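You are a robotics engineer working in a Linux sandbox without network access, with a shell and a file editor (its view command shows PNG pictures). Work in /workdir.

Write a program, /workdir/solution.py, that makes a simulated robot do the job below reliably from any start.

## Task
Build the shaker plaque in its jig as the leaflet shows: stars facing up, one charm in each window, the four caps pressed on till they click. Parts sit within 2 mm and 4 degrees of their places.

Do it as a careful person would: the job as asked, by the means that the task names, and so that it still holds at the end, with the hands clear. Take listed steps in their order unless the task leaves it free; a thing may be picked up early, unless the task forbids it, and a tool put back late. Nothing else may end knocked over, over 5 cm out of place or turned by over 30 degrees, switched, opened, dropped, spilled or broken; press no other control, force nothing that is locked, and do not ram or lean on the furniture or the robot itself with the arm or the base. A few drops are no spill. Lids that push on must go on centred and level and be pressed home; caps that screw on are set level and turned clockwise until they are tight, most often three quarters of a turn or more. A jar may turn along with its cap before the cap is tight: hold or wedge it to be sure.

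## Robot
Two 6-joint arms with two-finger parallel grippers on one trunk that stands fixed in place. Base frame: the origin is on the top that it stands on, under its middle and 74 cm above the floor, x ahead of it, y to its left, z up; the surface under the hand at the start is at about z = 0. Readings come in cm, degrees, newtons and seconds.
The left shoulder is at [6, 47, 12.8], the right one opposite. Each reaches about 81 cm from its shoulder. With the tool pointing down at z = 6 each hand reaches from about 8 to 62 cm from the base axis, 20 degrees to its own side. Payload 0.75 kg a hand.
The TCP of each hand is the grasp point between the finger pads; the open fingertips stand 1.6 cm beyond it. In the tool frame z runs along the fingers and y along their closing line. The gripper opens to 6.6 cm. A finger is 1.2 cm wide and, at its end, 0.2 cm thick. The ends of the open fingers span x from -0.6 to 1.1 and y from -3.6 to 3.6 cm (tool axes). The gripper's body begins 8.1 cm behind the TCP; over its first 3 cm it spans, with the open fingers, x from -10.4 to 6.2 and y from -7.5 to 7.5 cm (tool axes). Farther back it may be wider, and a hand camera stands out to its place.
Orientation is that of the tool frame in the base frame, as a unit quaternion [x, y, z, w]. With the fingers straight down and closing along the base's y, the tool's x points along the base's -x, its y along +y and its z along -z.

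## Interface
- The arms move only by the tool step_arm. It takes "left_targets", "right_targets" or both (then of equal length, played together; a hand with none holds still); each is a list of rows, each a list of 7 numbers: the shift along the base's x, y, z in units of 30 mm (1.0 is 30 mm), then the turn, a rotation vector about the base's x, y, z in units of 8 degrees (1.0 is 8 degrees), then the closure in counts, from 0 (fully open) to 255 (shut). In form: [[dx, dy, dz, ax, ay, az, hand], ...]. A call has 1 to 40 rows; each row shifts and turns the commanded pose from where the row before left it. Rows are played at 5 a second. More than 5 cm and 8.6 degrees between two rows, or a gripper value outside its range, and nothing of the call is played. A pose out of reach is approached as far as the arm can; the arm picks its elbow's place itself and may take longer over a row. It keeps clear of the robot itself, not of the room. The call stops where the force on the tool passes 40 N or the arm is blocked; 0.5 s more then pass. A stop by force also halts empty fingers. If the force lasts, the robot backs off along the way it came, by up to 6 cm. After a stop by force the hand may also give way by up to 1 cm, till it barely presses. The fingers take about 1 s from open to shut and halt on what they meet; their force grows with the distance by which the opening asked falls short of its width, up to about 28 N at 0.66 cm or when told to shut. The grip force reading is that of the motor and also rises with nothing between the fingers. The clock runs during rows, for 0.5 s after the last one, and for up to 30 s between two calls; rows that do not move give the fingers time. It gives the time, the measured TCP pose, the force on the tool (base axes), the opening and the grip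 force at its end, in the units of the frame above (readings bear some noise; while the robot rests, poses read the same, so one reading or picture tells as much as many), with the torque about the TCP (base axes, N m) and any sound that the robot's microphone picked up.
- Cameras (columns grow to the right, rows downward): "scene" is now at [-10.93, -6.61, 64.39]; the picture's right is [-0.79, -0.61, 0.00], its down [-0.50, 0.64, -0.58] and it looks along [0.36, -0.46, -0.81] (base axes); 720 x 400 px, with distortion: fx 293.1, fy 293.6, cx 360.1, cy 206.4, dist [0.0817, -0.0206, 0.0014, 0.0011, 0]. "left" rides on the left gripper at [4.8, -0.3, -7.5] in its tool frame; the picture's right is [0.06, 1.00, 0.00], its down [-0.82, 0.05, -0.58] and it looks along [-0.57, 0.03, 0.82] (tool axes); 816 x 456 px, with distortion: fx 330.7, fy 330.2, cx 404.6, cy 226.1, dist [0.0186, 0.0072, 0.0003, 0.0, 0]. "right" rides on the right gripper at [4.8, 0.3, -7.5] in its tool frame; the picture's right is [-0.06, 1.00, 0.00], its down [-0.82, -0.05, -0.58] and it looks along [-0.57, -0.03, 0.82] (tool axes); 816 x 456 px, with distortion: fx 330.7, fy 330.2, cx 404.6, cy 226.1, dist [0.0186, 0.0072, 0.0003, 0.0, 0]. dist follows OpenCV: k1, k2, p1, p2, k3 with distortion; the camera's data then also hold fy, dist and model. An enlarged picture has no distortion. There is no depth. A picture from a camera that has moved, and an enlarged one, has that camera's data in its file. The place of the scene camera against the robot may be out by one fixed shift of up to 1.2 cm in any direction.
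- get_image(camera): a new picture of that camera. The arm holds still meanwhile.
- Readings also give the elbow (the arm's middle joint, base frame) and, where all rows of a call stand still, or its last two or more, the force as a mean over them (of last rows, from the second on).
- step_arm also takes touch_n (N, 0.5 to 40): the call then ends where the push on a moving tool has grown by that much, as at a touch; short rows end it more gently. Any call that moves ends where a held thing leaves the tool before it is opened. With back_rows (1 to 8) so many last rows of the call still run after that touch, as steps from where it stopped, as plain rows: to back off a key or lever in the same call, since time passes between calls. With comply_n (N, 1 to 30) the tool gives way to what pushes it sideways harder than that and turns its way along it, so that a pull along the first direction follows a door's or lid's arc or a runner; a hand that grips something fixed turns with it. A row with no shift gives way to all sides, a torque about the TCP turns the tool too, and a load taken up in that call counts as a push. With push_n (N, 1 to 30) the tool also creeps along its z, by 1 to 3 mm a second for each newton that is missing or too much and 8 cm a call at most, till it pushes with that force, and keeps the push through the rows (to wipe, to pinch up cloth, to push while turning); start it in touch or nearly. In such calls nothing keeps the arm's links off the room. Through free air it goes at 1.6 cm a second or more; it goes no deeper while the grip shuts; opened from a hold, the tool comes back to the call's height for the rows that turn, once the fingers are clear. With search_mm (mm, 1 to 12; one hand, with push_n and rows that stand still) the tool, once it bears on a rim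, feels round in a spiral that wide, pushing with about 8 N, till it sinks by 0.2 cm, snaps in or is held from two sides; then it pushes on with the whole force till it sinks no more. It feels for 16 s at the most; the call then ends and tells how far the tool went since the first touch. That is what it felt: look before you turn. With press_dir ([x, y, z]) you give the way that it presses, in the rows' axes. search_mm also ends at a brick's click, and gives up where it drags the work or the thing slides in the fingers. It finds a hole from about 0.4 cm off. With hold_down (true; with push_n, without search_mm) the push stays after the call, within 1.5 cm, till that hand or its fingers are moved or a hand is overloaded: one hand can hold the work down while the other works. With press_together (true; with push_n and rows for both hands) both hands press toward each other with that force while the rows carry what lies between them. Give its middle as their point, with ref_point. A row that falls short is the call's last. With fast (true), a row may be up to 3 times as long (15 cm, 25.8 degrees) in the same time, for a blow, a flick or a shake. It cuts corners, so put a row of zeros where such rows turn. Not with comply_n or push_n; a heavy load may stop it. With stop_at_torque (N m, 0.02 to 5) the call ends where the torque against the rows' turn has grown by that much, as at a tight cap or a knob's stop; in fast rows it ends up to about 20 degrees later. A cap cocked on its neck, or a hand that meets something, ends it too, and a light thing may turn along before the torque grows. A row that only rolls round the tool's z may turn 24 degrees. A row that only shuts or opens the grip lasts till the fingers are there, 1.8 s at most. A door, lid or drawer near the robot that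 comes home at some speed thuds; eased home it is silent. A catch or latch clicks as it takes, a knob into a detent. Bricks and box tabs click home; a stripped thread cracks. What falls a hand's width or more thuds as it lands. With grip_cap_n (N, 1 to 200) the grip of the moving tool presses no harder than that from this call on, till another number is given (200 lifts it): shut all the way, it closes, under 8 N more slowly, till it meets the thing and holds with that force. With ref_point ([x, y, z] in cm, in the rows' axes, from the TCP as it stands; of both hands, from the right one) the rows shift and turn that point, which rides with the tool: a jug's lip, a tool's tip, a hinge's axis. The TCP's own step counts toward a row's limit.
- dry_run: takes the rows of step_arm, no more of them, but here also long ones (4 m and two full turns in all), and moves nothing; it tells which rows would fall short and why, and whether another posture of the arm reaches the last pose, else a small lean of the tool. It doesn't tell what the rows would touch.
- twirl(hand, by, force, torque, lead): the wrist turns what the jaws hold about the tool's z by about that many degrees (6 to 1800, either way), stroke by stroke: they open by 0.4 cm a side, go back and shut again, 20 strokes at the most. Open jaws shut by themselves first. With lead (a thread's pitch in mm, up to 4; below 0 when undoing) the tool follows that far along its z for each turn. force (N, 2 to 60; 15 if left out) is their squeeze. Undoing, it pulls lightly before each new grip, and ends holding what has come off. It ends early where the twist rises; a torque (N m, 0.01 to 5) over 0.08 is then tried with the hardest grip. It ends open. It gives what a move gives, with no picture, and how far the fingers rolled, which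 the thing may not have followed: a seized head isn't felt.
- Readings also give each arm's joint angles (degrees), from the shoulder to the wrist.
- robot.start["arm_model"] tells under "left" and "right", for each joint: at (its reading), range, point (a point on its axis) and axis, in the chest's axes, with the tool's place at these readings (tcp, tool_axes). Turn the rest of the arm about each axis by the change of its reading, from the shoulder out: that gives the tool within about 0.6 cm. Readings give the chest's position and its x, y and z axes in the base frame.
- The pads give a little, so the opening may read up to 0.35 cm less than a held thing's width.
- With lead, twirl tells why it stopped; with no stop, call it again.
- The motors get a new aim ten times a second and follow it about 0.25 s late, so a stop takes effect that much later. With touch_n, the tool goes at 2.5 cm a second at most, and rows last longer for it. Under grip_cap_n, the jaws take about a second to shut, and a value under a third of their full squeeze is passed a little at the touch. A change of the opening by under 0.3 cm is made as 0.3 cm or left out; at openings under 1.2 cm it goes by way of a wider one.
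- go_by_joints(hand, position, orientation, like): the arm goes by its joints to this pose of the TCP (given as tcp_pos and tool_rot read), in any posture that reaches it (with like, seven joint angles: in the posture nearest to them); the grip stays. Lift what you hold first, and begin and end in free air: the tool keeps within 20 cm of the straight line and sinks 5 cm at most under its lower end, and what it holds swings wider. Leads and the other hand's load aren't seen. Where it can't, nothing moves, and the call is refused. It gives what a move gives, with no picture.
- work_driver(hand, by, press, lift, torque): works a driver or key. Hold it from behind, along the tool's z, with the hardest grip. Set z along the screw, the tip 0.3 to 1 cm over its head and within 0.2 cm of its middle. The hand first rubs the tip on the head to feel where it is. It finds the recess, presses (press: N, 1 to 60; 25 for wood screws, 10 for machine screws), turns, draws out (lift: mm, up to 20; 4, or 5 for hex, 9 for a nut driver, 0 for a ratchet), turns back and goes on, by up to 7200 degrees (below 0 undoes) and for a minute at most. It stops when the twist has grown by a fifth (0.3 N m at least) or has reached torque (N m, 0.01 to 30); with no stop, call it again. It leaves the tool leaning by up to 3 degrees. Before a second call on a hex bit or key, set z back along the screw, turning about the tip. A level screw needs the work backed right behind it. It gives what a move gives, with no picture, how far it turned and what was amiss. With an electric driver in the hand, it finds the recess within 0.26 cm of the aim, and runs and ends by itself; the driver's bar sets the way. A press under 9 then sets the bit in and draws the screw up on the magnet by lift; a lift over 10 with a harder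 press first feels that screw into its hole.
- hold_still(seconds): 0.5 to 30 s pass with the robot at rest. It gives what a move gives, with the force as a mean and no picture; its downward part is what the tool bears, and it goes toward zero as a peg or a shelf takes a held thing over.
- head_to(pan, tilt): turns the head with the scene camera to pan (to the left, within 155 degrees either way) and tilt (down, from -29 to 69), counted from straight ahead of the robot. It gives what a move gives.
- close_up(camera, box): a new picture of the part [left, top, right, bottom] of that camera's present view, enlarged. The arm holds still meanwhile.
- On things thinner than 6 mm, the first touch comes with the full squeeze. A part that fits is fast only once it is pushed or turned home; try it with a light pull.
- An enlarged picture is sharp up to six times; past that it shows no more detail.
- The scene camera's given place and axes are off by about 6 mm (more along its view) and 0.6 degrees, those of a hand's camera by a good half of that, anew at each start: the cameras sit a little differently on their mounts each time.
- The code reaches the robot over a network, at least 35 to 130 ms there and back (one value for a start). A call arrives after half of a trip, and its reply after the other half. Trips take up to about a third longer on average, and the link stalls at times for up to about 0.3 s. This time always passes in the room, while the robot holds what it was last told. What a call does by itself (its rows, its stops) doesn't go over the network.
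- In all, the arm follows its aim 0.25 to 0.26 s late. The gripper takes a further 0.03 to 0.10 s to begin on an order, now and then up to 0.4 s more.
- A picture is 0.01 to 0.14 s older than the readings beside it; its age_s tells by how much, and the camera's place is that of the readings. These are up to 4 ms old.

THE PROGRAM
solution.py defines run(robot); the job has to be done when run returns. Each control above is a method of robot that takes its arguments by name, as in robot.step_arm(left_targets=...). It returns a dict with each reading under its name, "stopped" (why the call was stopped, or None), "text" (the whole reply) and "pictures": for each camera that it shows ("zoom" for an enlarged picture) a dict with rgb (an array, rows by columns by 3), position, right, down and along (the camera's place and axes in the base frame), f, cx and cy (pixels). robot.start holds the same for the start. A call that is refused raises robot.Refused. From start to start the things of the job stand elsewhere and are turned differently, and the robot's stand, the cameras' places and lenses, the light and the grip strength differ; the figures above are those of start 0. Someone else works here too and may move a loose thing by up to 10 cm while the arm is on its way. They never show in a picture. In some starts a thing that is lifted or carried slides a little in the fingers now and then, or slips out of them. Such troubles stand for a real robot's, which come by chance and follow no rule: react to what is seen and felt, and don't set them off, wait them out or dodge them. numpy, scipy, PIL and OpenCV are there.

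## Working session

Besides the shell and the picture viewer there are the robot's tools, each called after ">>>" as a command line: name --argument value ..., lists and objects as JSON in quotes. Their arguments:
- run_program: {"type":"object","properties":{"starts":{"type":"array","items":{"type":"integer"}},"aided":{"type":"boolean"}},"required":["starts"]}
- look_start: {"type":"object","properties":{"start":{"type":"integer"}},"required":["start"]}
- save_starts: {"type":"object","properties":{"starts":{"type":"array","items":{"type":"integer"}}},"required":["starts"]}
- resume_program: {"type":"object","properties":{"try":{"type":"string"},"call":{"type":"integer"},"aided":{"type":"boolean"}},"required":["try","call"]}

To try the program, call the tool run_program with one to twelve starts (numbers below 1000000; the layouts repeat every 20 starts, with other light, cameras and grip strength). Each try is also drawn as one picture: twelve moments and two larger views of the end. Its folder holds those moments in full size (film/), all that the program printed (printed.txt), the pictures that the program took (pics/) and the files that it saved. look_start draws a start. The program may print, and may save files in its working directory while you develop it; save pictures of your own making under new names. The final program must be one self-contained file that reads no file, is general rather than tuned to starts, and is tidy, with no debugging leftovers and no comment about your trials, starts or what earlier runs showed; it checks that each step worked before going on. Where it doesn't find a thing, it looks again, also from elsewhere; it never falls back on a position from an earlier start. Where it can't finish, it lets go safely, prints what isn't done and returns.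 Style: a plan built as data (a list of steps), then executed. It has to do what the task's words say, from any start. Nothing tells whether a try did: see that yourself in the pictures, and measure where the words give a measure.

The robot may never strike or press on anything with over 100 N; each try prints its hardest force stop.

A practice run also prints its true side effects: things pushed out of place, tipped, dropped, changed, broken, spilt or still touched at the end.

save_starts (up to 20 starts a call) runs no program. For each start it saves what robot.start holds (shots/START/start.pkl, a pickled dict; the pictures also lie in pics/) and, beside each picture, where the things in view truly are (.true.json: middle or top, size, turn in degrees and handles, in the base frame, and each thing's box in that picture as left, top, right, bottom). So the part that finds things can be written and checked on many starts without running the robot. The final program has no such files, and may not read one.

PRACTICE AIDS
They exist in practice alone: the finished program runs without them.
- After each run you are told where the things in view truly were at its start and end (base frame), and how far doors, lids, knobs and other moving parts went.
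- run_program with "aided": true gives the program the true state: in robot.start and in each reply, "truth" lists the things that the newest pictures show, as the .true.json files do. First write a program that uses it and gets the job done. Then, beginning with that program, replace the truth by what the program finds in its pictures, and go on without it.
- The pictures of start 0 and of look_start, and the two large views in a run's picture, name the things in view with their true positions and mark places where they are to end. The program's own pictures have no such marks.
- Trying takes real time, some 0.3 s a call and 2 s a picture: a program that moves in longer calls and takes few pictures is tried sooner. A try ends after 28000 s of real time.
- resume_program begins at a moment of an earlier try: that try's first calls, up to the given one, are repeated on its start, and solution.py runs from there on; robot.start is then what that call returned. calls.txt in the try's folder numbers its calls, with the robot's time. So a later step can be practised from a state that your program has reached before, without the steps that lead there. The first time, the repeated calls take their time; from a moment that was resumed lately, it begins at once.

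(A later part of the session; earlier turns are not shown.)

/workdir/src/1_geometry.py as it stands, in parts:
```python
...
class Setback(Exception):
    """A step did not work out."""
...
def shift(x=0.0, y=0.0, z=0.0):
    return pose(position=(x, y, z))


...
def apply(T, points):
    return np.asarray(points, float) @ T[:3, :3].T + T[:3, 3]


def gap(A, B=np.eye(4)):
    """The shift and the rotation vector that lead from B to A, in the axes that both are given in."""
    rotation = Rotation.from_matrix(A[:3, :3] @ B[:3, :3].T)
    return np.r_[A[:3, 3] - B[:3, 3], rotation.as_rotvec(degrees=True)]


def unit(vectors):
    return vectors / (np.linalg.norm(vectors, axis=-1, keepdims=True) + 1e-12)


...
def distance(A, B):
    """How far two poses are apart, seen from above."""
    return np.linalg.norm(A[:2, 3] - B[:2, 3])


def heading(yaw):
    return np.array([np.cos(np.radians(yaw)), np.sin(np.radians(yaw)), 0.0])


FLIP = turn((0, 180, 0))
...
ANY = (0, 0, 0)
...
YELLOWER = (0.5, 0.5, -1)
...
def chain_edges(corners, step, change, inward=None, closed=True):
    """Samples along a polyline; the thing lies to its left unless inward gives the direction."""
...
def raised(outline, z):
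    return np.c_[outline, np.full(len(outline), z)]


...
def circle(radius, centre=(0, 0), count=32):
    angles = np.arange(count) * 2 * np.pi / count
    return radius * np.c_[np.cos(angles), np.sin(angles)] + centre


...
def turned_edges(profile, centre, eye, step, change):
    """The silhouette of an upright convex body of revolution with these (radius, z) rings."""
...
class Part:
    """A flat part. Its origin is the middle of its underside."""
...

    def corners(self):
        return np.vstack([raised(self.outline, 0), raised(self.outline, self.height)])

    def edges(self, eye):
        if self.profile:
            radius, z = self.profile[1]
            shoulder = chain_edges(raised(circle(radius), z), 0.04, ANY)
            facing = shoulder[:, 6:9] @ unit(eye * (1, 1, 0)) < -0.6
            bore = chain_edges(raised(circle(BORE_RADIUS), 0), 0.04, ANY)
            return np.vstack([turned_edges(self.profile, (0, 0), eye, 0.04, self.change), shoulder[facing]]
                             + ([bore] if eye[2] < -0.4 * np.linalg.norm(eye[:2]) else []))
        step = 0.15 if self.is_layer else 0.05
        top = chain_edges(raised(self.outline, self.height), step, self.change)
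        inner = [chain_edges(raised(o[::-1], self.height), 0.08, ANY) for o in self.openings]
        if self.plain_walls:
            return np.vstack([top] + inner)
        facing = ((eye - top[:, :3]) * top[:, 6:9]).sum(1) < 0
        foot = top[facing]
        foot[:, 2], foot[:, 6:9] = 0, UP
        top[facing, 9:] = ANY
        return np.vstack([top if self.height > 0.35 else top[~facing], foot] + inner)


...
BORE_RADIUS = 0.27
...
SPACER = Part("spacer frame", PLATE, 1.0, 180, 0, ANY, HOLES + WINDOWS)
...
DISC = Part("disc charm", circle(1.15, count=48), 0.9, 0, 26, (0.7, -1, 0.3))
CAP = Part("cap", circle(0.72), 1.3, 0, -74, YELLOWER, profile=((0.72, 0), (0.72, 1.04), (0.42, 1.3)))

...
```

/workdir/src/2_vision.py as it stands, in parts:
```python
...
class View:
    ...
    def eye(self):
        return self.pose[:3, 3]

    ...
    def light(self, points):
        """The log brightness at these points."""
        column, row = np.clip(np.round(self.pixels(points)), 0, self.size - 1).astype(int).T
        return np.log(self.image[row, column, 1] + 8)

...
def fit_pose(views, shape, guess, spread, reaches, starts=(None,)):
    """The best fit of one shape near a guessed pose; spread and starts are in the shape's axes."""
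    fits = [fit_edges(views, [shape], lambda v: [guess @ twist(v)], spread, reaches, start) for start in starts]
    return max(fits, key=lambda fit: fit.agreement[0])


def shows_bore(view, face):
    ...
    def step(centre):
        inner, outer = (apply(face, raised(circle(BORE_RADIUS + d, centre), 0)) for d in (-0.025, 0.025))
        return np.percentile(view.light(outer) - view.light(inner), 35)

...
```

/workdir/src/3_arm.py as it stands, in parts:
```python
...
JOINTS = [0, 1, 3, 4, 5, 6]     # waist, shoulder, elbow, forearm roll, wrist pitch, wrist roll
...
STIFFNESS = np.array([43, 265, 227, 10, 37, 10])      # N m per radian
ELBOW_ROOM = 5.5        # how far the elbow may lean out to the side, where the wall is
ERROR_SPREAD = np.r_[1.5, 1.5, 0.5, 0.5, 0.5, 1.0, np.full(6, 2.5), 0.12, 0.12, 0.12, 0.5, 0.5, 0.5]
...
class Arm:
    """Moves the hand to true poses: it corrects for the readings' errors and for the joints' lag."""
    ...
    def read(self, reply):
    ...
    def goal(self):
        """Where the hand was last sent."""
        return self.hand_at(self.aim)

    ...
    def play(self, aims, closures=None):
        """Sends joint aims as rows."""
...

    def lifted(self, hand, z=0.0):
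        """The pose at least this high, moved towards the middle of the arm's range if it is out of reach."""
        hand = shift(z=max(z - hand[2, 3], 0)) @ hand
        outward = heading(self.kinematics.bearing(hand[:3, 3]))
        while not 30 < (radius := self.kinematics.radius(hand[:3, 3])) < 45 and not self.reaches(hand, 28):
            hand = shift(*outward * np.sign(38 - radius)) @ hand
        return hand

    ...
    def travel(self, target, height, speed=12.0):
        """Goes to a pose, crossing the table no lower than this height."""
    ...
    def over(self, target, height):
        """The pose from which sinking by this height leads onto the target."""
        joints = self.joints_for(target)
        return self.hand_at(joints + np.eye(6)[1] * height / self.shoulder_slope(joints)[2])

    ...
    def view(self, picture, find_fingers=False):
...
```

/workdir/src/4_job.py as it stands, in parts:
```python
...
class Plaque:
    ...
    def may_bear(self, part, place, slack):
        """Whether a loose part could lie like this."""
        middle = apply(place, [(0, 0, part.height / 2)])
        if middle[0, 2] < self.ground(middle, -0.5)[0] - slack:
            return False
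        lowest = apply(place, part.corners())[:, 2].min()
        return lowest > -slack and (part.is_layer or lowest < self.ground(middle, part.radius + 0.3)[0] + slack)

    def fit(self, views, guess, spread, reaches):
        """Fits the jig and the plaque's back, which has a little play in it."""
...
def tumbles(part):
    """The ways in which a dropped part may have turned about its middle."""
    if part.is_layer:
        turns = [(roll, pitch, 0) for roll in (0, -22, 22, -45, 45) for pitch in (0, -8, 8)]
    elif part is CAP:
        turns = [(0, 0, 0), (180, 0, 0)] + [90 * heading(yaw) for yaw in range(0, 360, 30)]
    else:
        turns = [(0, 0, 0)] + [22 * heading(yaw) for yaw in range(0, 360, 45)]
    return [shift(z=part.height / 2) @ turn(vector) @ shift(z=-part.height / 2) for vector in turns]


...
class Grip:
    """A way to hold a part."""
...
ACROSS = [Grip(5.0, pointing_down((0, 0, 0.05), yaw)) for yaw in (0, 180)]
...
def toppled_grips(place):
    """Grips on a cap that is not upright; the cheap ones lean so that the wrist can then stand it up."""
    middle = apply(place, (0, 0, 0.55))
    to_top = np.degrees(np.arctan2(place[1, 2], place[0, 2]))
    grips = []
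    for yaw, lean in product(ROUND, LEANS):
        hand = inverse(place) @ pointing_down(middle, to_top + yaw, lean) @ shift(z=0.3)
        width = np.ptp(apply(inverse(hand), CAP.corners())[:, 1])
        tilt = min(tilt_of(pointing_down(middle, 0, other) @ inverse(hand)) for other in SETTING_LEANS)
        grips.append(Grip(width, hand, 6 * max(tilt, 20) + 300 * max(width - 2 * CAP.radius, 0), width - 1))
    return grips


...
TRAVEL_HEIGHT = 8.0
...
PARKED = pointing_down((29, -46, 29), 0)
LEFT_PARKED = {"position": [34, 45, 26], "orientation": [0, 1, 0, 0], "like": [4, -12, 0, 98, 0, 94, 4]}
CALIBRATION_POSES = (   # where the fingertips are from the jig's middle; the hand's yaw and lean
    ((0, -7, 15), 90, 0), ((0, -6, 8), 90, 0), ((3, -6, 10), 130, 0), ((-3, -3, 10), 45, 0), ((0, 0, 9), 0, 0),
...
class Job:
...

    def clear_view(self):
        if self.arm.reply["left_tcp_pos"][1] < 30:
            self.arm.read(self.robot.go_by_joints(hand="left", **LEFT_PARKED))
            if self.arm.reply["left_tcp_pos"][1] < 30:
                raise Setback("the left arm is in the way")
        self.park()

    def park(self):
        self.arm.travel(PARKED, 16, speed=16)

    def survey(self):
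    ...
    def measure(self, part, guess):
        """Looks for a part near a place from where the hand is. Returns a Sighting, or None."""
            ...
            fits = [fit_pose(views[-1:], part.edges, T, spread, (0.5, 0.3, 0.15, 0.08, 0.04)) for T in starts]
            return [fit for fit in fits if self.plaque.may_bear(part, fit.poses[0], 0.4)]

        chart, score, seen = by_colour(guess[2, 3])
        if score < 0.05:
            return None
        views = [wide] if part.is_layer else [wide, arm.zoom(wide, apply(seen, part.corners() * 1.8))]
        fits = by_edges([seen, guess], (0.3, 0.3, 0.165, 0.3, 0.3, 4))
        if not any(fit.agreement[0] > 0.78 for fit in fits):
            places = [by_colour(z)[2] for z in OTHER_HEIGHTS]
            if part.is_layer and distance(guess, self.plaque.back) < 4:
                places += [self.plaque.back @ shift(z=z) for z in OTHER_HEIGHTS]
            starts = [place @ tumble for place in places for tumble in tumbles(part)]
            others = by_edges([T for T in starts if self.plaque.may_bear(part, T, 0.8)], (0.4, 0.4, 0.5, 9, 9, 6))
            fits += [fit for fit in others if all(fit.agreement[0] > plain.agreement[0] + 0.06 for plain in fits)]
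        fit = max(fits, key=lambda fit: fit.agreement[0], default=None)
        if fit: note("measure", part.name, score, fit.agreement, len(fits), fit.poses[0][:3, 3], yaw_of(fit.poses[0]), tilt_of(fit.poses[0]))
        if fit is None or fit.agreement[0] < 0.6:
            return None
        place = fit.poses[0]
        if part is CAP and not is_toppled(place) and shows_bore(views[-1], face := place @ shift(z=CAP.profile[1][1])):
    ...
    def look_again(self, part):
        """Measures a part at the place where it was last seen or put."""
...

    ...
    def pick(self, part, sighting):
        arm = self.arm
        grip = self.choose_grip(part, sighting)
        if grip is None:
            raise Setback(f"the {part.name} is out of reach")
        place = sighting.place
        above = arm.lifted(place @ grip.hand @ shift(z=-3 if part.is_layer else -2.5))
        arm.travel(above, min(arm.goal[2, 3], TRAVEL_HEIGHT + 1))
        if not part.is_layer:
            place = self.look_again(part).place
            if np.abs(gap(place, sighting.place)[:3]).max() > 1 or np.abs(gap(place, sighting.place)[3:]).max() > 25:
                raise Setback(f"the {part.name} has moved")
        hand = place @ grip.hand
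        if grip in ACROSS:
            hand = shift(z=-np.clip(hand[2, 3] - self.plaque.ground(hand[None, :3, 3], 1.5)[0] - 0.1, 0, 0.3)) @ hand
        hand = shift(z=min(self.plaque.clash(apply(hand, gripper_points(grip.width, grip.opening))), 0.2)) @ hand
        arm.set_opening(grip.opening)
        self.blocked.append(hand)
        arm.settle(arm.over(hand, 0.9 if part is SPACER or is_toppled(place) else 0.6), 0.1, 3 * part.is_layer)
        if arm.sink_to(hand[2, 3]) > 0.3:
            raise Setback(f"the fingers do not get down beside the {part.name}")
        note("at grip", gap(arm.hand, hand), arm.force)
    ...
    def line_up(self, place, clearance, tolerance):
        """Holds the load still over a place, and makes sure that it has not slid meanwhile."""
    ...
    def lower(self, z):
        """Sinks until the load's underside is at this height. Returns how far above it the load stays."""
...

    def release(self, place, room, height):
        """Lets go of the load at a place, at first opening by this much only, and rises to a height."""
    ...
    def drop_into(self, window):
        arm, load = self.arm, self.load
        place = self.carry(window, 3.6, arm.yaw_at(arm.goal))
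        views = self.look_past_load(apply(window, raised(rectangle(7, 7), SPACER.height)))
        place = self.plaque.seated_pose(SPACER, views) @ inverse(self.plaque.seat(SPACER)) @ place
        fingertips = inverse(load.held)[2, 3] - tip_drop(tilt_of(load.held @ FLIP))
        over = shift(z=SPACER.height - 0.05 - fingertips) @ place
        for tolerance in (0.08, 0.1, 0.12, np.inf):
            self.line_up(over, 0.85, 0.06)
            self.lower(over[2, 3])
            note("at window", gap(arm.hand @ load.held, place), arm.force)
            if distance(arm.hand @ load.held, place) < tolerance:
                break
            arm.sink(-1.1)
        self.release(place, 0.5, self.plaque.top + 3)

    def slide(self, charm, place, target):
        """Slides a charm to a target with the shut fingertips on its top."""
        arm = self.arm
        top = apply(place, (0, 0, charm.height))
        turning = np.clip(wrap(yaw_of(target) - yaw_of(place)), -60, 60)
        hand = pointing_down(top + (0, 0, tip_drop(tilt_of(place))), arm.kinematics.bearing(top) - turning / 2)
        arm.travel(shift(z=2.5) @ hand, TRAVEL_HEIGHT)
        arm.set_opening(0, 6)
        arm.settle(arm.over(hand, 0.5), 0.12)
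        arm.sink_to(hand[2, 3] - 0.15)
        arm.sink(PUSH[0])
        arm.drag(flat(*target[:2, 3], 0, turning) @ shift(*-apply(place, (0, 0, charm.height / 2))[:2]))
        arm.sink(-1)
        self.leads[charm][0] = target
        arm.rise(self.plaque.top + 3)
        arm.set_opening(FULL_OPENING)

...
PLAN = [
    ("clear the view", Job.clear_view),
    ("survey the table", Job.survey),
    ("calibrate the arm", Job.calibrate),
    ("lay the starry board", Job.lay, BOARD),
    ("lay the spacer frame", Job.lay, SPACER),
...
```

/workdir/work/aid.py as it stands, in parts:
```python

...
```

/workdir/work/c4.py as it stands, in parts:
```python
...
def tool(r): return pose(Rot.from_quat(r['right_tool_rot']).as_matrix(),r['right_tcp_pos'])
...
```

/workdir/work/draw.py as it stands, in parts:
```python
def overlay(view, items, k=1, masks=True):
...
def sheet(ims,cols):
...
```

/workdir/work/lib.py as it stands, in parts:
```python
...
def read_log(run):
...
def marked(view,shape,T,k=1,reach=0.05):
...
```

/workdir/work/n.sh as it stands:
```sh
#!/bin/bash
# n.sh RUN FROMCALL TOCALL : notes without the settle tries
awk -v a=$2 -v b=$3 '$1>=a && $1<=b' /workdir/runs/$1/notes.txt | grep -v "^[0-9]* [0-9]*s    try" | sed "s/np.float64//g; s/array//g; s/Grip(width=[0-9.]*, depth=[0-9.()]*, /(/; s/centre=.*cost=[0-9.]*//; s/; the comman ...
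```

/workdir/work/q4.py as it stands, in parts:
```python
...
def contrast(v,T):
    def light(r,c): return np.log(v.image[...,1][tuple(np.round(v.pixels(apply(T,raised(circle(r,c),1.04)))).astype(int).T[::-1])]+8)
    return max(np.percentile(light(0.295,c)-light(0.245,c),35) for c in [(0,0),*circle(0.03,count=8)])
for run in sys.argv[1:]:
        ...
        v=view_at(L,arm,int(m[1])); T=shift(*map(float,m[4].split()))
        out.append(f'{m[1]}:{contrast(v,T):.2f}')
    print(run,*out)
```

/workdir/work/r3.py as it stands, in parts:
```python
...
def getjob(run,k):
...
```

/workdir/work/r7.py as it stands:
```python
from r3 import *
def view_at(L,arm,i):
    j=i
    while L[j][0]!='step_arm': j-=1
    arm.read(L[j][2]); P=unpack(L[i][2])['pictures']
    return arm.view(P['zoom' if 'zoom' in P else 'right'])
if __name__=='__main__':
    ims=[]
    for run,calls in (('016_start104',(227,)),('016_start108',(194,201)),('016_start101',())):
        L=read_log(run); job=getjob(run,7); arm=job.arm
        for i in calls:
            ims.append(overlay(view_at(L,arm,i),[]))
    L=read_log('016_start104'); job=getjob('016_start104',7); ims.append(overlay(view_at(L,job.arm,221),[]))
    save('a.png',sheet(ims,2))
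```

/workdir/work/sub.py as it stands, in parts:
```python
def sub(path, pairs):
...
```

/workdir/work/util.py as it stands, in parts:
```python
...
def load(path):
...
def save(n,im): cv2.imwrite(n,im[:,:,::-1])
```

View /workdir/work/a.png

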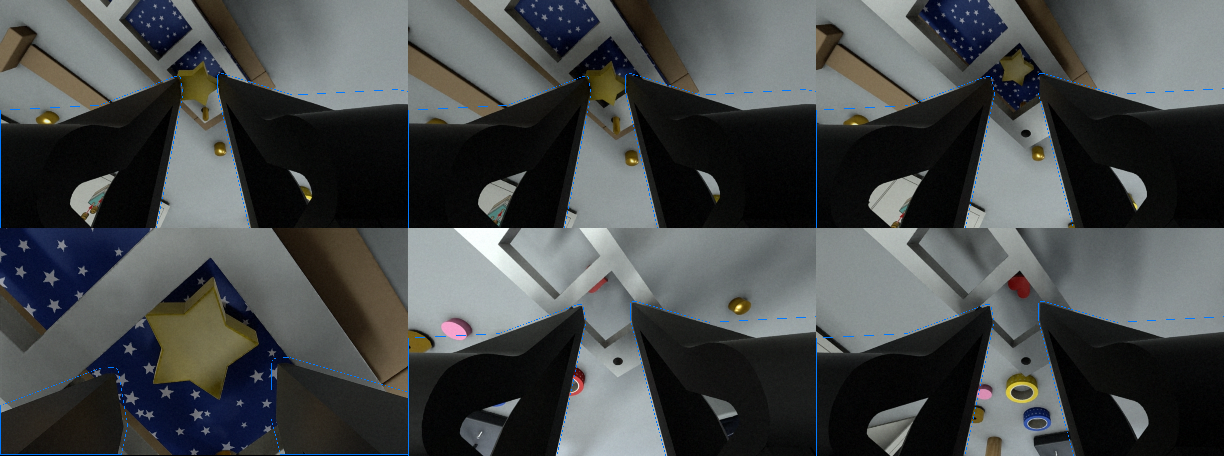

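```bash
cd /workdir; for r in 1004 1007 1012; do echo $r; a=$(grep "INJECTED" runs/019_start$r/notes.txt | tail -1 | cut -d' ' -f1); work/n.sh 019_start$r $a $((a+48)) 130 | grep -v "=====" ; done
```

```text
1004
367 588s INJECTED cap [ 28.32 -17.3 5.99] 0.00
367 588s SETBACK injected slip
371 593s grip 45.80 0.00 1.44 cost 7.27 clash 0.55
374 595s measure cap 0.68 [0.89] 7 [ 30.54 -20.39 5.07] -0.02 161.27
374 595s truth (([ 28.9, -20.1, 4.3]), {'tilt': 153})
375 595s grip 42.78 30.00 1.44 cost 768.14 clash 0
378 600s measure cap 0.38 [0.84] 3 [ 30.65 -19.7 3.85] 32.29 88.11
378 600s truth (([ 28.9, -20.1, 4.3]), {'tilt': 153})
378 600s SETBACK the cap has moved
382 608s grip 47.80 0.00 1.44 cost 0.11 clash 0.00
385 610s measure cap 0.76 [0.78] 2 [ 30.53 -20.45 3.81] -0.30 0.04
386 610s grip 47.80 0.00 1.44 cost 40.80 clash 0.04
389 613s measure cap 0.76 [0.79] 7 [ 31.21 -20.01 3.74] -53.29 87.19
389 613s truth (([ 28.9, -20.1, 4.3]), {'tilt': 153})
389 613s SETBACK the cap has moved
393 619s grip 53.68 0.00 1.44 cost 6.74 clash 0.11
396 620s measure cap 0.77 [0.78] 7 [ 30.59 -20.28 3.21] -0.05 4.52
396 620s truth (([ 28.9, -20.1, 4.3]), {'tilt': 153})
397 620s grip -21.42 5.49 1.44 cost 355.63 clash 0.21
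400 627s measure cap 0.77 [0.9] 19 [ 30.58 -20.38 4.98] -0.66 160.99
400 627s truth (([ 28.9, -20.1, 4.3]), {'tilt': 153})
400 627s SETBACK the cap has moved
404 634s grip 41.86 0.00 1.44 cost 5.40 clash 0
407 638s measure cap 0.70 [0.78] 32 [ 30.45 -20.55 5.35] 1.00 168.86
407 638s truth (([ 28.9, -20.1, 4.3]), {'tilt': 153})
408 638s grip 31.37 42.00 1.44 cost 801.00 clash 0
411 644s measure cap 0.20 [0.79] 13 [ 30.9 -19.72 3.82] 29.42 87.80
411 644s truth (([ 28.9, -20.1, 4.3]), {'tilt': 153})
411 644s SETBACK the cap has moved
415 651s grip 46.50 0.00 1.44 cost 1.10 clash 0.03
1007
583 919s INJECTED cap [ 30.45 -33.03 5.95] 0.00
583 919s SETBACK injected slip
587 923s grip 31.09 0.00 1.44 cost 1.38 clash 0.55
590 925s measure cap 0.73 [1.] 39 [ 29.24 -34.25 2.91] -0.67 172.82
590 925s truth (([ 28.2, -32.3, 2.3]), {'tilt': 180})
591 925s grip -86.21 30.00 1.58 cost 900.96 clash 0
594 934s measure cap 0.16 [0.72] 5 [ 29.17 -34.38 0.8 ] -0.55 0.52
594 934s SETBACK the cap has moved
598 940s grip 30.83 0.00 1.44 cost 2.28 clash 3.55
601 947s measure cap 0.77 [0.97] 11 [ 29.28 -34.19 2.69] 0.56 163.47
601 947s truth (([ 28.2, -32.3, 2.3]), {'tilt': 180})
602 947s grip -95.96 30.00 1.67 cost 993.08 clash 0
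605 956s measure cap 0.20 [0.62] 14 [ 29.03 -33.41 1.43] 0.56 87.22
605 956s truth (([ 28.2, -32.3, 2.3]), {'tilt': 180})
605 956s SETBACK the cap has moved
609 962s grip 23.26 0.00 1.44 cost 7.24 clash 3.72
612 969s measure cap 0.83 [0.99] 8 [ 29.29 -34.21 2.7 ] 0.11 165.88
612 969s truth (([ 28.2, -32.3, 2.3]), {'tilt': 180})
613 969s grip -94.20 30.00 1.71 cost 954.16 clash 0
616 978s measure cap 0.19 [0.57] 2 [ 29.15 -34.23 2.69] -95.25 165.87
616 978s truth (([ 28.2, -32.3, 2.3]), {'tilt': 180})
616 978s SETBACK the cap is not where it should be
620 984s grip 24.24 0.00 1.44 cost 4.49 clash 1.65
623 991s measure cap 0.79 [1.] 7 [ 29.24 -34.21 2.74] -1.30 166.88
623 991s truth (([ 28.2, -32.3, 2.3]), {'tilt': 180})
624 991s grip -81.20 30.00 1.69 cost 935.06 clash 0
627 1000s measure cap 0.19 [0.67] 2 [ 29.17 -34.47 1.16] -0.87 3.05
627 1000s truth (([ 28.2, -32.3, 2.3]), {'tilt': 180})
627 1000s SETBACK the cap has moved
631 1006s grip 25.87 0.00 1.44 cost 2.50 clash 3.19
1012
462 740s INJECTED cap [ 31.05 -31.1 5.67] 0.00
462 740s SETBACK injected slip
466 746s grip 30.09 0.00 1.44 cost 2.35 clash 0
469 748s measure cap 0.66 [0.73] 36 [ 31.47 -33.2 3.74] -2.04 166.07
469 748s truth (([ 32.2, -32.4, 2.4]), {'tilt': 142})
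470 748s grip 93.50 10.00 1.52 cost 898.41 clash 0
473 754s measure cap 0.57 [0.76] 30 [ 31.44 -32.74 2.54] 31.61 92.28
473 754s truth (([ 32.2, -32.4, 2.4]), {'tilt': 142})
473 754s SETBACK the cap has moved
477 760s grip 30.11 0.00 1.44 cost 0.82 clash 2.01
480 765s measure cap 0.68 [0.59] 10 [ 32.18 -32.79 2.71] -78.95 99.22
480 765s truth (([ 32.2, -32.4, 2.4]), {'tilt': 142})
482 769s spot cap [(0.72, [32.5, -32.6], 0), (0.7, [46.0, -3.9], 0), (0.65, [45.5, -4.8], 0)]
483 769s grip 30.00 0.00 1.44 cost 1.51 clash 3.85
486 772s measure cap 0.61 [0.61] 28 [ 31.67 -32.95 2.52] -0.66 173.10
486 772s truth (([ 32.2, -32.4, 2.4]), {'tilt': 142})
487 772s grip -93.21 10.00 1.54 cost 958.39 clash 0.01
490 781s measure cap 0.73 [0.68] 10 [ 31.79 -32.18 3.91] 0.12 81.73
490 781s truth (([ 32.2, -32.4, 2.4]), {'tilt': 142})
490 781s SETBACK the cap has moved
494 789s grip 30.90 0.00 1.44 cost 1.01 clash 0.64
497 795s measure cap 0.67 [0.66] 35 [ 31.62 -32.98 2.21] -1.00 9.43
497 795s truth (([ 32.2, -32.4, 2.4]), {'tilt': 142})
498 795s grip 90.33 16.23 1.44 cost 126.57 clash 0
501 802s measure cap 0.75 [0.76] 30 [ 31.47 -32.74 2.55] 26.89 95.89
501 802s truth (([ 32.2, -32.4, 2.4]), {'tilt': 142})
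501 802s SETBACK the cap has moved
505 808s grip 22.17 0.00 1.44 cost 7.08 clash 2.00
508 812s measure cap 0.70 [0.63] 7 [ 31.83 -32.89 2. ] -1.60 173.31
508 812s truth (([ 32.2, -32.4, 2.4]), {'tilt': 142})
509 812s grip -92.74 10.00 1.58 cost 1472.06 clash 0.53
```

```bash
cd /workdir/work; cat > q2.py <<'E'
from r7 import *
ims=[]
for run,calls in (('019_start1004',(374,378,385,389,400)),('019_start1007',(590,594,601,605,616)),('019_start1012',(469,473,480,486,490))):
    L=read_log(run); job=getjob(run,10); arm=job.arm
    for i in calls: ims.append(cv2.resize(overlay(view_at(L,arm,i),[],masks=False)[:,130:686],(278,228),interpolation=cv2.INTER_AREA))
save('a.png',sheet(ims,5))
E
python q2.py
```

```text
(no output)
```

View /workdir/work/a.png

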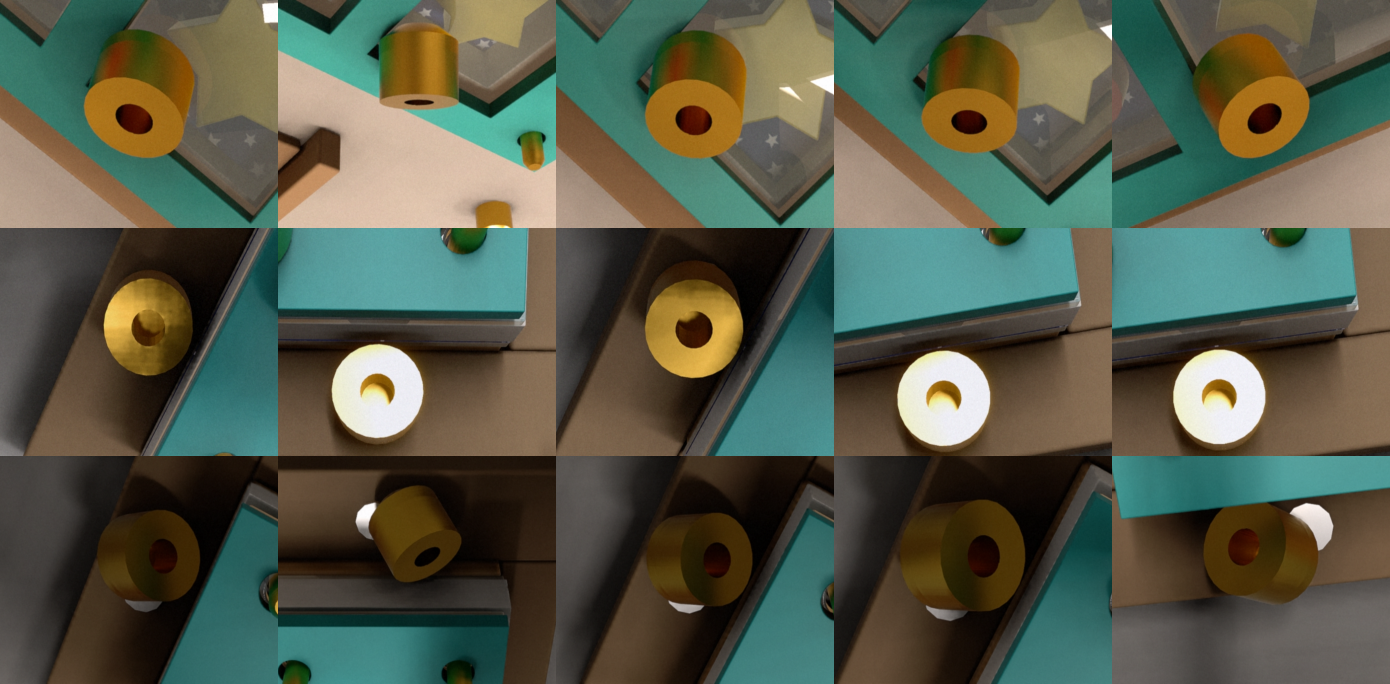

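```bash
cd /workdir/work; python - <<'E'
from sub import sub
sub('../src/1_geometry.py',[(("        if self.profile:\n            radius, z","        step = 0.15"),'''        if self.profile:
            radius, z = self.profile[0 if eye[2] < 0 else 1]
            rim = chain_edges(raised(circle(radius), z), 0.04, ANY)
            facing = rim[:, 6:9] @ unit(eye * (1, 1, 0)) < -0.6
            bore = chain_edges(raised(circle(BORE_RADIUS), 0), 0.04, ANY)
            return np.vstack([turned_edges(self.profile, (0, 0), eye, 0.04, self.change), rim[facing]]
                             + ([bore] if eye[2] < -0.3 * np.linalg.norm(eye[:2]) else []))
'''),
('CAP = Part("cap", circle(0.72), 1.3, 0, -74, YELLOWER, profile','CAP = Part("cap", circle(0.72), 1.3, 0, -74, (0.65, 0.65, -0.85), profile'),
("""    def corners(self):""","""    def middle(self, place):
        return apply(place, (0, 0, self.height / 2))

    def corners(self):"""),
])
sub('../src/4_job.py',[
("[90 * heading(yaw) for yaw in range(0, 360, 30)]","[tilt * heading(yaw) for tilt in (90, 140) for yaw in range(0, 360, 30)]"),
("if not any(fit.agreement[0] > 0.78 for fit in fits):","if not any(fit.agreement[0] > (0.9 if part is CAP else 0.78) for fit in fits):"),
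("middle = apply(place, [(0, 0, part.height / 2)])\n","middle = part.middle(place)[None]\n"),
("shift(*-apply(place, (0, 0, charm.height / 2))[:2])","shift(*-charm.middle(place)[:2])"),
])
E
cat > q6.py <<'E'
from r7 import *
import time
ims=[]
for run,calls in (('019_start1004',(374,378,385,389,400)),('019_start1007',(590,594,601,605,616)),('019_start1012',(469,473,480,486,490))):
    L=read_log(run); job=getjob(run,int([l.split()[3] for l in open(f'/workdir/runs/{run}/notes.txt') if '=====' in l][-1])); arm=job.arm
    l=[l for l in open(f'/workdir/runs/{run}/notes.txt') if 'INJECTED' in l][-1]
    g=shift(*map(float,re.search(r'\[(.*)\]',l)[1].split()[:2]),4)
    for i in calls:
        w=view_at(L,arm,i-1); z=view_at(L,arm,i); arm.look=lambda: w; arm.zoom=lambda *a: z
        VERBOSE[0]=True; CUR[0]=i
        t=time.time(); s=job.measure(CAP,g)
        if s: g=s.place; print('     ',CAP.middle(g),g[:3,2],round(time.time()-t,1))
        ims.append(cv2.resize(marked(z,CAP.edges,g)[:,130:686],(278,228),interpolation=cv2.INTER_AREA))
save('a.png',sheet(ims,5))
E
python q6.py | sed 's/measure cap//' | paste - - | cut -c1-140
```

```text
374  0.69 [1.] 11 [ 30.62 -20.37   5.01] -116.57 152.76	      [ 30.38 -20.54   4.44] [-0.37 -0.27 -0.89] 3.4
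378  0.38 [0.99] 1 [ 30.7  -20.4    4.89] -6.31 152.82	      [ 30.46 -20.58   4.31] [-0.37 -0.27 -0.89] 0.1
385  0.71 [0.9] 1 [ 30.65 -20.39   4.98] -6.52 152.78	      [ 30.41 -20.57   4.4 ] [-0.37 -0.27 -0.89] 0.1
389  0.59 [0.93] 1 [ 30.66 -20.39   4.97] -7.26 152.74	      [ 30.42 -20.56   4.39] [-0.37 -0.27 -0.89] 0.1
400  0.60 [0.98] 1 [ 30.65 -20.36   4.99] -6.99 152.79	      [ 30.41 -20.54   4.41] [-0.37 -0.27 -0.89] 0.1
590  0.73 [1.] 14 [ 29.19 -34.27   1.91] 0.01 3.01	      [ 29.22 -34.26   2.56] [0.05 0.02 1.  ] 2.5
594  0.19 [0.68] 2 [ 29.27 -34.2    2.06] 0.09 2.98	      [ 29.28 -34.19   2.45] [-0.05 -0.02 -1.  ] 2.5
601  0.73 [1.] 2 [ 29.2  -34.24   1.93] 0.34 0.21	      [ 29.2  -34.24   2.32] [ 0. -0. -1.] 2.6
605  0.20 [0.62] 6 [ 29.31 -34.24   3.62] -54.30 143.60	      [ 29.49 -33.9    3.09] [ 0.28  0.52 -0.8 ] 3.2
616  0.21 [0.63] 1 [ 29.33 -34.25   3.57] -8.87 143.62	      [ 29.51 -33.91   3.04] [ 0.28  0.52 -0.81] 3.4
469  0.66 [0.99] 45 [ 31.44 -32.89   2.93] 59.71 141.66	      [ 31.74 -33.17   2.42] [ 0.46 -0.42 -0.78] 3.4
473  0.69 [0.99] 1 [ 31.47 -32.96   2.91] 13.76 141.74	      [ 31.76 -33.23   2.4 ] [ 0.46 -0.42 -0.79] 0.1
480  0.68 [1.] 1 [ 31.47 -32.92   2.94] 13.66 141.71	      [ 31.77 -33.19   2.43] [ 0.46 -0.42 -0.78] 0.1
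486  0.69 [1.] 1 [ 31.45 -32.91   2.95] 13.06 141.69	      [ 31.75 -33.18   2.44] [ 0.46 -0.42 -0.78] 0.1
490  0.67 [0.89] 2 [ 31.55 -32.94   2.89] 13.74 141.75	      [ 31.85 -33.21   2.38] [ 0.46 -0.42 -0.79] 5.7
```

```bash
cd /workdir/work; cat > q7.py <<'E'
from lib import *
D=[]
for run in sorted(glob.glob('/workdir/runs/01[89]_*')):
    L=read_log(os.path.basename(run)); prev=None
    for n,k,r in L:
        if n=='step_arm' and prev is not None and 'right_targets' in k:
            R=np.array(k['right_targets']); dz=R[:,2]*3
            if 3<=len(R)<=27 and np.ptp(dz[:-1])<0.003 and -0.125<dz[0]<-0.02 and abs(dz[-1])<1e-6 and r['right_ft_force'][2]<4:
                D.append((dz.sum(),r['right_tcp_pos'][2]-prev['right_tcp_pos'][2],np.hypot(r['right_tcp_pos'][0]-6,r['right_tcp_pos'][1]+47),int(run.split('start')[1]),pn))
        if 'right_tcp_pos' in r and n=='step_arm': prev=r; pn=len(k.get('right_targets',[]))
D=np.array(D); e=D[:,1]-D[:,0]
for name,m in (('after settle',D[:,4]==14),('after sink',D[:,4]!=14)):
    print(name,m.sum(),np.percentile(e[m],[0,5,25,50,75,95,100]))
for s in np.unique(D[:,3]):
    m=(D[:,3]==s)&(D[:,4]==14); print(s,e[m])
m=D[:,4]!=14; print(D[m][:20,:2])
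E
python q7.py
```

```text
after settle 230 [-0.26 -0.08  0.    0.06  0.11  0.19  0.28]
after sink 90 [-0.27 -0.17 -0.11 -0.04  0.01  0.06  0.1 ]
22.0 [ 0.19  0.07 -0.01 -0.    0.03  0.12  0.11 -0.05 -0.08  0.04  0.05  0.15  0.16  0.09  0.14  0.06  0.01  0.18  0.12  0.12  0.06  0.07  0.03  0.11  0.11  0.    0.13  0.09  0.01]
31.0 [ 0.16  0.05 -0.03 -0.01 -0.02 -0.14  0.01 -0.01 -0.01 -0.03  0.    0.06  0.07  0.01  0.11 -0.03  0.1   0.03  0.01  0.05 -0.02  0.1   0.05 -0.18  0.14  0.09]
1001.0 [ 0.04  0.01  0.01  0.16  0.23  0.04  0.01  0.06  0.16  0.06  0.1   0.02  0.03  0.05  0.12 -0.19  0.13 -0.03  0.07  0.08  0.07  0.2   0.05  0.19  0.05  0.18  0.08  0.05 -0.02  0.06  0.07  0.01  0.16
  0.06 -0.02 -0.08  0.17  0.07  0.06]
1004.0 [ 0.12  0.07  0.09  0.12  0.03  0.12  0.03  0.01  0.1   0.06  0.08  0.11  0.04  0.09  0.26 -0.03  0.08 -0.09 -0.01 -0.03  0.14]
1005.0 [-0.13 -0.04 -0.02  0.2   0.16  0.02 -0.08  0.16 -0.02 -0.03  0.01  0.05 -0.05  0.01  0.09  0.03  0.03  0.06 -0.01  0.07  0.   -0.01 -0.07  0.16 -0.    0.21  0.1   0.12]
1007.0 [-0.02 -0.04  0.08 -0.07  0.1   0.02  0.14  0.    0.06  0.03  0.03 -0.07  0.06  0.07 -0.03 -0.07  0.12 -0.    0.19 -0.    0.14  0.    0.09  0.28  0.08  0.02  0.01 -0.06  0.07  0.08  0.02  0.11]
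1012.0 [-0.03  0.1  -0.11  0.18 -0.    0.09  0.1   0.06  0.09  0.13  0.03 -0.14  0.13 -0.04  0.03 -0.07  0.04 -0.05 -0.05  0.25 -0.02  0.06  0.14  0.03  0.22]
1018.0 [ 0.23  0.07  0.09  0.07  0.06 -0.26]
1020.0 [ 0.11 -0.07 -0.03 -0.03  0.12 -0.12  0.02  0.15  0.12  0.11  0.09  0.06  0.25  0.05  0.11  0.12  0.05  0.16  0.12  0.01  0.08  0.03  0.    0.05]
[[-0.19 -0.23]
 [-0.16 -0.16]
 [-0.16 -0.31]
 [-0.09 -0.05]
 [-0.07 -0.04]
 [-0.1  -0.09]
 [-0.12 -0.07]
 [-0.1  -0.11]
 [-0.12 -0.07]
 [-0.15 -0.26]
 [-0.11 -0.19]
 [-0.1  -0.22]
 [-0.08 -0.02]
 [-0.21 -0.26]
 [-0.11 -0.08]
 [-0.12 -0.11]
 [-0.16 -0.16]
 [-0.11 -0.28]
 [-0.07 -0.1 ]
 [-0.18 -0.29]]
```

```bash
cd /workdir/work; cat > q6b.py <<'E'
from r7 import *
ims=[]; run='019_start1007'
L=read_log(run); job=getjob(run,13); arm=job.arm
for i in (590,594,605,616):
    z=view_at(L,arm,i); g=shift(29.2,-34.24,2.95)@FLIP
    f=fit_pose([z],CAP.edges,g,(0.3,0.3,0.165,0.3,0.3,4),(0.5,0.3,0.15,0.08,0.04)); print(i,f.agreement,f.poses[0][:3,3])
    def step(centre,face=f.poses[0]):
        inner, outer = (apply(face, raised(circle(BORE_RADIUS + d, centre), 0)) for d in (-0.025, 0.025))
        return z.light(outer) - z.light(inner)
    print(np.percentile(step((0,0)),[10,35,50,75]))
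    ims.append(marked(z,CAP.edges,f.poses[0])[:,200:616])
save('a.png',sheet(ims,4))
E
python q6b.py
```

```text
590 [0.97] [ 29.23 -34.26   3.  ]
[0.16 0.28 0.52 1.1 ]
594 [0.49] [ 29.3  -34.15   2.98]
[-0.    0.19  0.6   0.85]
605 [0.48] [ 29.31 -34.15   3.  ]
[0.   0.27 0.58 0.85]
616 [0.48] [ 29.32 -34.16   3.  ]
[-0.    0.28  0.61  0.87]
```

View /workdir/work/a.png

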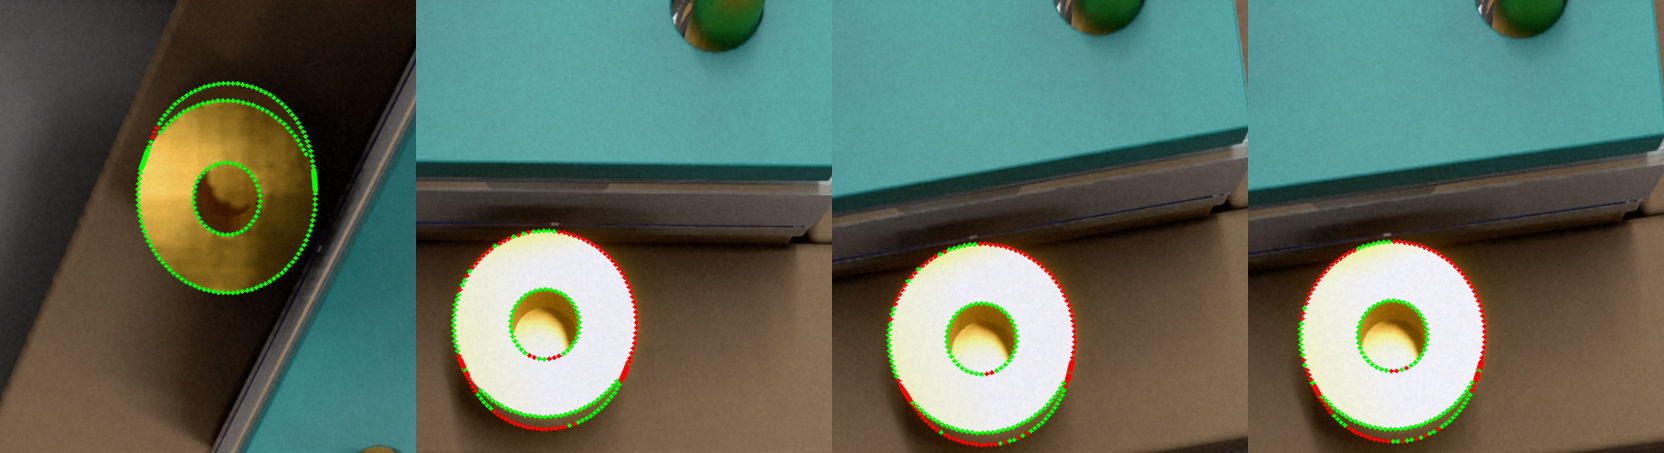

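```bash
cd /workdir/work; python - <<'E'
from sub import sub
sub('../src/1_geometry.py',[(("        if self.profile:\n            radius, z","        step = 0.15"),'''        if self.profile:
            (radius, z), change = (self.profile[0], ANY) if eye[2] < 0 else (self.profile[1], self.change)
            rim = chain_edges(raised(circle(radius), z), 0.04, ANY)
            facing = rim[:, 6:9] @ unit(eye * (1, 1, 0)) < -0.6
            bore = chain_edges(raised(circle(BORE_RADIUS), 0), 0.04, ANY)
            return np.vstack([turned_edges(self.profile, (0, 0), eye, 0.04, change), rim[facing]]
                             + ([bore] if eye[2] < -0.3 * np.linalg.norm(eye[:2]) else []))
''')])
sub('../src/2_vision.py',[("np.percentile(view.light(outer) - view.light(inner), 35)","np.median(view.light(outer) - view.light(inner))")])
sub('q4.py',[("np.percentile(light(0.295,c)-light(0.245,c),35)","np.median(light(0.295,c)-light(0.245,c))"),("out.append(f'{m[1]}:{contrast(v,T):.2f}')","out.append((round(float(contrast(v,T)),2),int(m[1])))"),("print(run,*out)","print(run,sorted(out)[::-1][:9])")])
E
python q6.py | sed 's/measure cap//' | paste - - | cut -c1-140; python q4.py 018_start1005 018_start1020 018_start22 018_start31 019_start1001 019_start1007 019_start1012
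```

```text
374  0.69 [0.91] 37 [ 30.66 -20.36   4.99] -115.91 148.92	      [ 30.38 -20.54   4.44] [-0.43 -0.29 -0.86] 3.2
378  0.39 [0.92] 2 [ 31.36 -20.82   3.92] 36.24 90.46	      [ 30.98 -20.29   3.92] [-0.59  0.81 -0.01] 4.5
385  0.77 [0.99] 9 [ 30.65 -20.39   4.98] -117.55 152.71	      [ 30.4  -20.57   4.4 ] [-0.37 -0.27 -0.89] 2.9
389  0.59 [1.] 1 [ 30.66 -20.39   4.97] 36.38 152.72	      [ 30.42 -20.56   4.39] [-0.37 -0.27 -0.89] 0.1
400  0.60 [0.99] 1 [ 30.65 -20.36   4.99] 35.90 152.79	      [ 30.41 -20.54   4.41] [-0.37 -0.27 -0.89] 0.1
590  0.73 [1.] 49 [ 29.19 -34.27   1.91] 0.01 3.01	      [ 29.2  -34.26   2.3 ] [-0.05 -0.02 -1.  ] 2.3
594  0.16 [0.91] 2 [ 29.3  -34.15   2.97] 0.38 177.04	      [ 29.27 -34.16   2.33] [-0.05 -0.02 -1.  ] 0.1
601  0.73 [1.] 3 [ 29.2  -34.24   1.93] 0.34 0.21	      [ 29.2  -34.24   2.32] [ 0. -0. -1.] 2.5
605  0.20 [0.98] 2 [ 29.31 -34.15   3.  ] -0.89 179.84	      [ 29.31 -34.15   2.35] [ 0. -0. -1.] 0.1
616  0.17 [0.99] 2 [ 29.32 -34.16   3.  ] -0.35 179.89	      [ 29.32 -34.16   2.35] [ 0. -0. -1.] 0.1
469  0.66 [0.99] 57 [ 31.44 -32.89   2.93] 59.71 141.67	      [ 31.74 -33.17   2.42] [ 0.46 -0.42 -0.78] 3.1
473  0.69 [0.99] 1 [ 31.47 -32.96   2.91] 13.76 141.75	      [ 31.76 -33.23   2.4 ] [ 0.46 -0.42 -0.79] 0.1
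480  0.68 [1.] 1 [ 31.47 -32.92   2.94] 13.66 141.71	      [ 31.77 -33.19   2.43] [ 0.46 -0.42 -0.78] 0.1
486  0.69 [1.] 1 [ 31.45 -32.91   2.95] 13.06 141.69	      [ 31.75 -33.18   2.44] [ 0.46 -0.42 -0.78] 0.1
490  0.67 [0.94] 2 [ 31.55 -32.94   2.89] 13.83 141.74	      [ 31.85 -33.21   2.38] [ 0.46 -0.42 -0.79] 0.1
018_start1005 [(1.7, 470), (1.5, 614), (1.3, 542), (0.98, 546), (0.89, 474), (0.87, 618), (0.09, 405), (0.03, 305), (0.02, 352)]
018_start1020 [(0.1, 402), (0.01, 420), (-0.01, 365), (-0.01, 313), (-0.02, 317), (-0.04, 416), (-0.06, 369)]
018_start22 [(0.11, 446), (0.06, 349), (0.03, 301), (0.02, 297), (-0.01, 330), (-0.03, 506), (-0.04, 382), (-0.05, 464), (-0.05, 345)]
018_start31 [(0.13, 410), (0.07, 428), (0.05, 255), (0.02, 295), (0.0, 259), (-0.01, 424), (-0.04, 314), (-0.05, 462), (-0.06, 310)]
019_start1001 [(1.67, 417), (0.74, 402), (0.1, 275), (0.09, 373), (0.09, 271), (0.06, 702), (0.06, 592), (0.05, 501), (0.04, 369)]
019_start1007 [(1.89, 667), (1.76, 656), (0.14, 351), (0.11, 546), (0.11, 343), (0.09, 565), (0.09, 446), (0.02, 347), (0.01, 265)]
019_start1012 [(0.11, 351), (0.06, 397), (0.04, 547), (0.04, 519), (0.04, 497), (0.04, 427), (0.04, 275), (0.03, 446), (0.01, 323)]
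```

```bash
cd /workdir/work; python - <<'E'
from sub import sub
sub('../src/4_job.py',[
("starts = [place @ tumble for place in places for tumble in tumbles(part)]","starts = [guess] + [place @ tumble for place in places for tumble in tumbles(part)]"),
(("        place = sighting.place\n        above = arm.lifted","        if grip in ACROSS"),'''        place, hand = sighting.place, sighting.place @ grip.hand
        arm.travel(arm.lifted(hand @ shift(z=-3 if part.is_layer else -2.5)), min(arm.goal[2, 3], TRAVEL_HEIGHT + 1))
        if not part.is_layer:
            place = self.look_again(part).place
            moved = part.middle(place) - part.middle(sighting.place)
            if np.abs(moved).max() > 1 or np.abs(gap(place, sighting.place)[3:]).max() > (60 if part is CAP else 25):
                raise Setback(f"the {part.name} has moved")
            hand = shift(*moved) @ hand if part is CAP else place @ grip.hand
'''),
("grips.append(Grip(width, hand, 6 * max(tilt, 20) + 300 * max(width - 2 * CAP.radius, 0), width - 1))","grips.append(Grip(1.7, hand, 6 * max(tilt, 20) + 300 * max(width - 2 * CAP.radius, 0), slack=0.7))"),
("over = shift(z=SPACER.height - 0.05 - fingertips) @ place","over = shift(z=SPACER.height + 0.15 - fingertips) @ place"),
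("""            self.line_up(over, 0.85, 0.06)
            self.lower(over[2, 3])
""","""            self.line_up(over, 0.65, 0.06)
            short = self.lower(over[2, 3])
"""),
("            if distance(arm.hand @ load.held, place) < tolerance:\n","            if distance(arm.hand @ load.held, place) < tolerance and short > -2 * tolerance:\n"),
("self.release(place, 0.5, self.plaque.top + 3)","self.release(place, 0.45, self.plaque.top + 3)"),
(("    def clear_view(self):","    def park(self):"),'''    def clear_view(self):
        """Folds the left arm away if it reaches over the table, and parks the right one."""
        left = Arm(self.robot, "left")
        left.read(self.arm.reply)
        if left.tool[1, 3] < 30:
            left.fold()
            self.arm.read(left.reply)
        self.park()

'''),
('''LEFT_PARKED = {"position": [34, 45, 26], "orientation": [0, 1, 0, 0], "like": [4, -12, 0, 98, 0, 94, 4]}\n''',''),
])
sub('../src/3_arm.py',[
("ELBOW_ROOM =","FOLDED = np.array([4, -12, 98, 0, 94, 4])\nELBOW_ROOM ="),
("    def lifted(self","""    def fold(self):
        \"\"\"Draws the arm in and swings it to the front. The elbow bends first, as it may be straight.\"\"\"
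        start = self.aim = np.array(self.reply[self.side + "_joint angles"])[JOINTS]
        bent = start + (0, 0, 10, 0, -10, 0)
        stops = [start, bent, np.r_[bent[0], FOLDED[1:5], bent[5]], FOLDED]
        self.play([aim for a, b in zip(stops, stops[1:]) for aim in np.linspace(a, b, 21)[1:]] + [FOLDED] * 2)
        if np.abs(self.joints - FOLDED).max() > 15:
            raise Setback(f"the {self.side} arm did not get out of the way")

    def lifted(self"""),
])
E
cat > probe1.py <<'E'

PLAN[1:] = []
E
cd ..; ./build.sh dev probe1
```

```text
1825 lines
```

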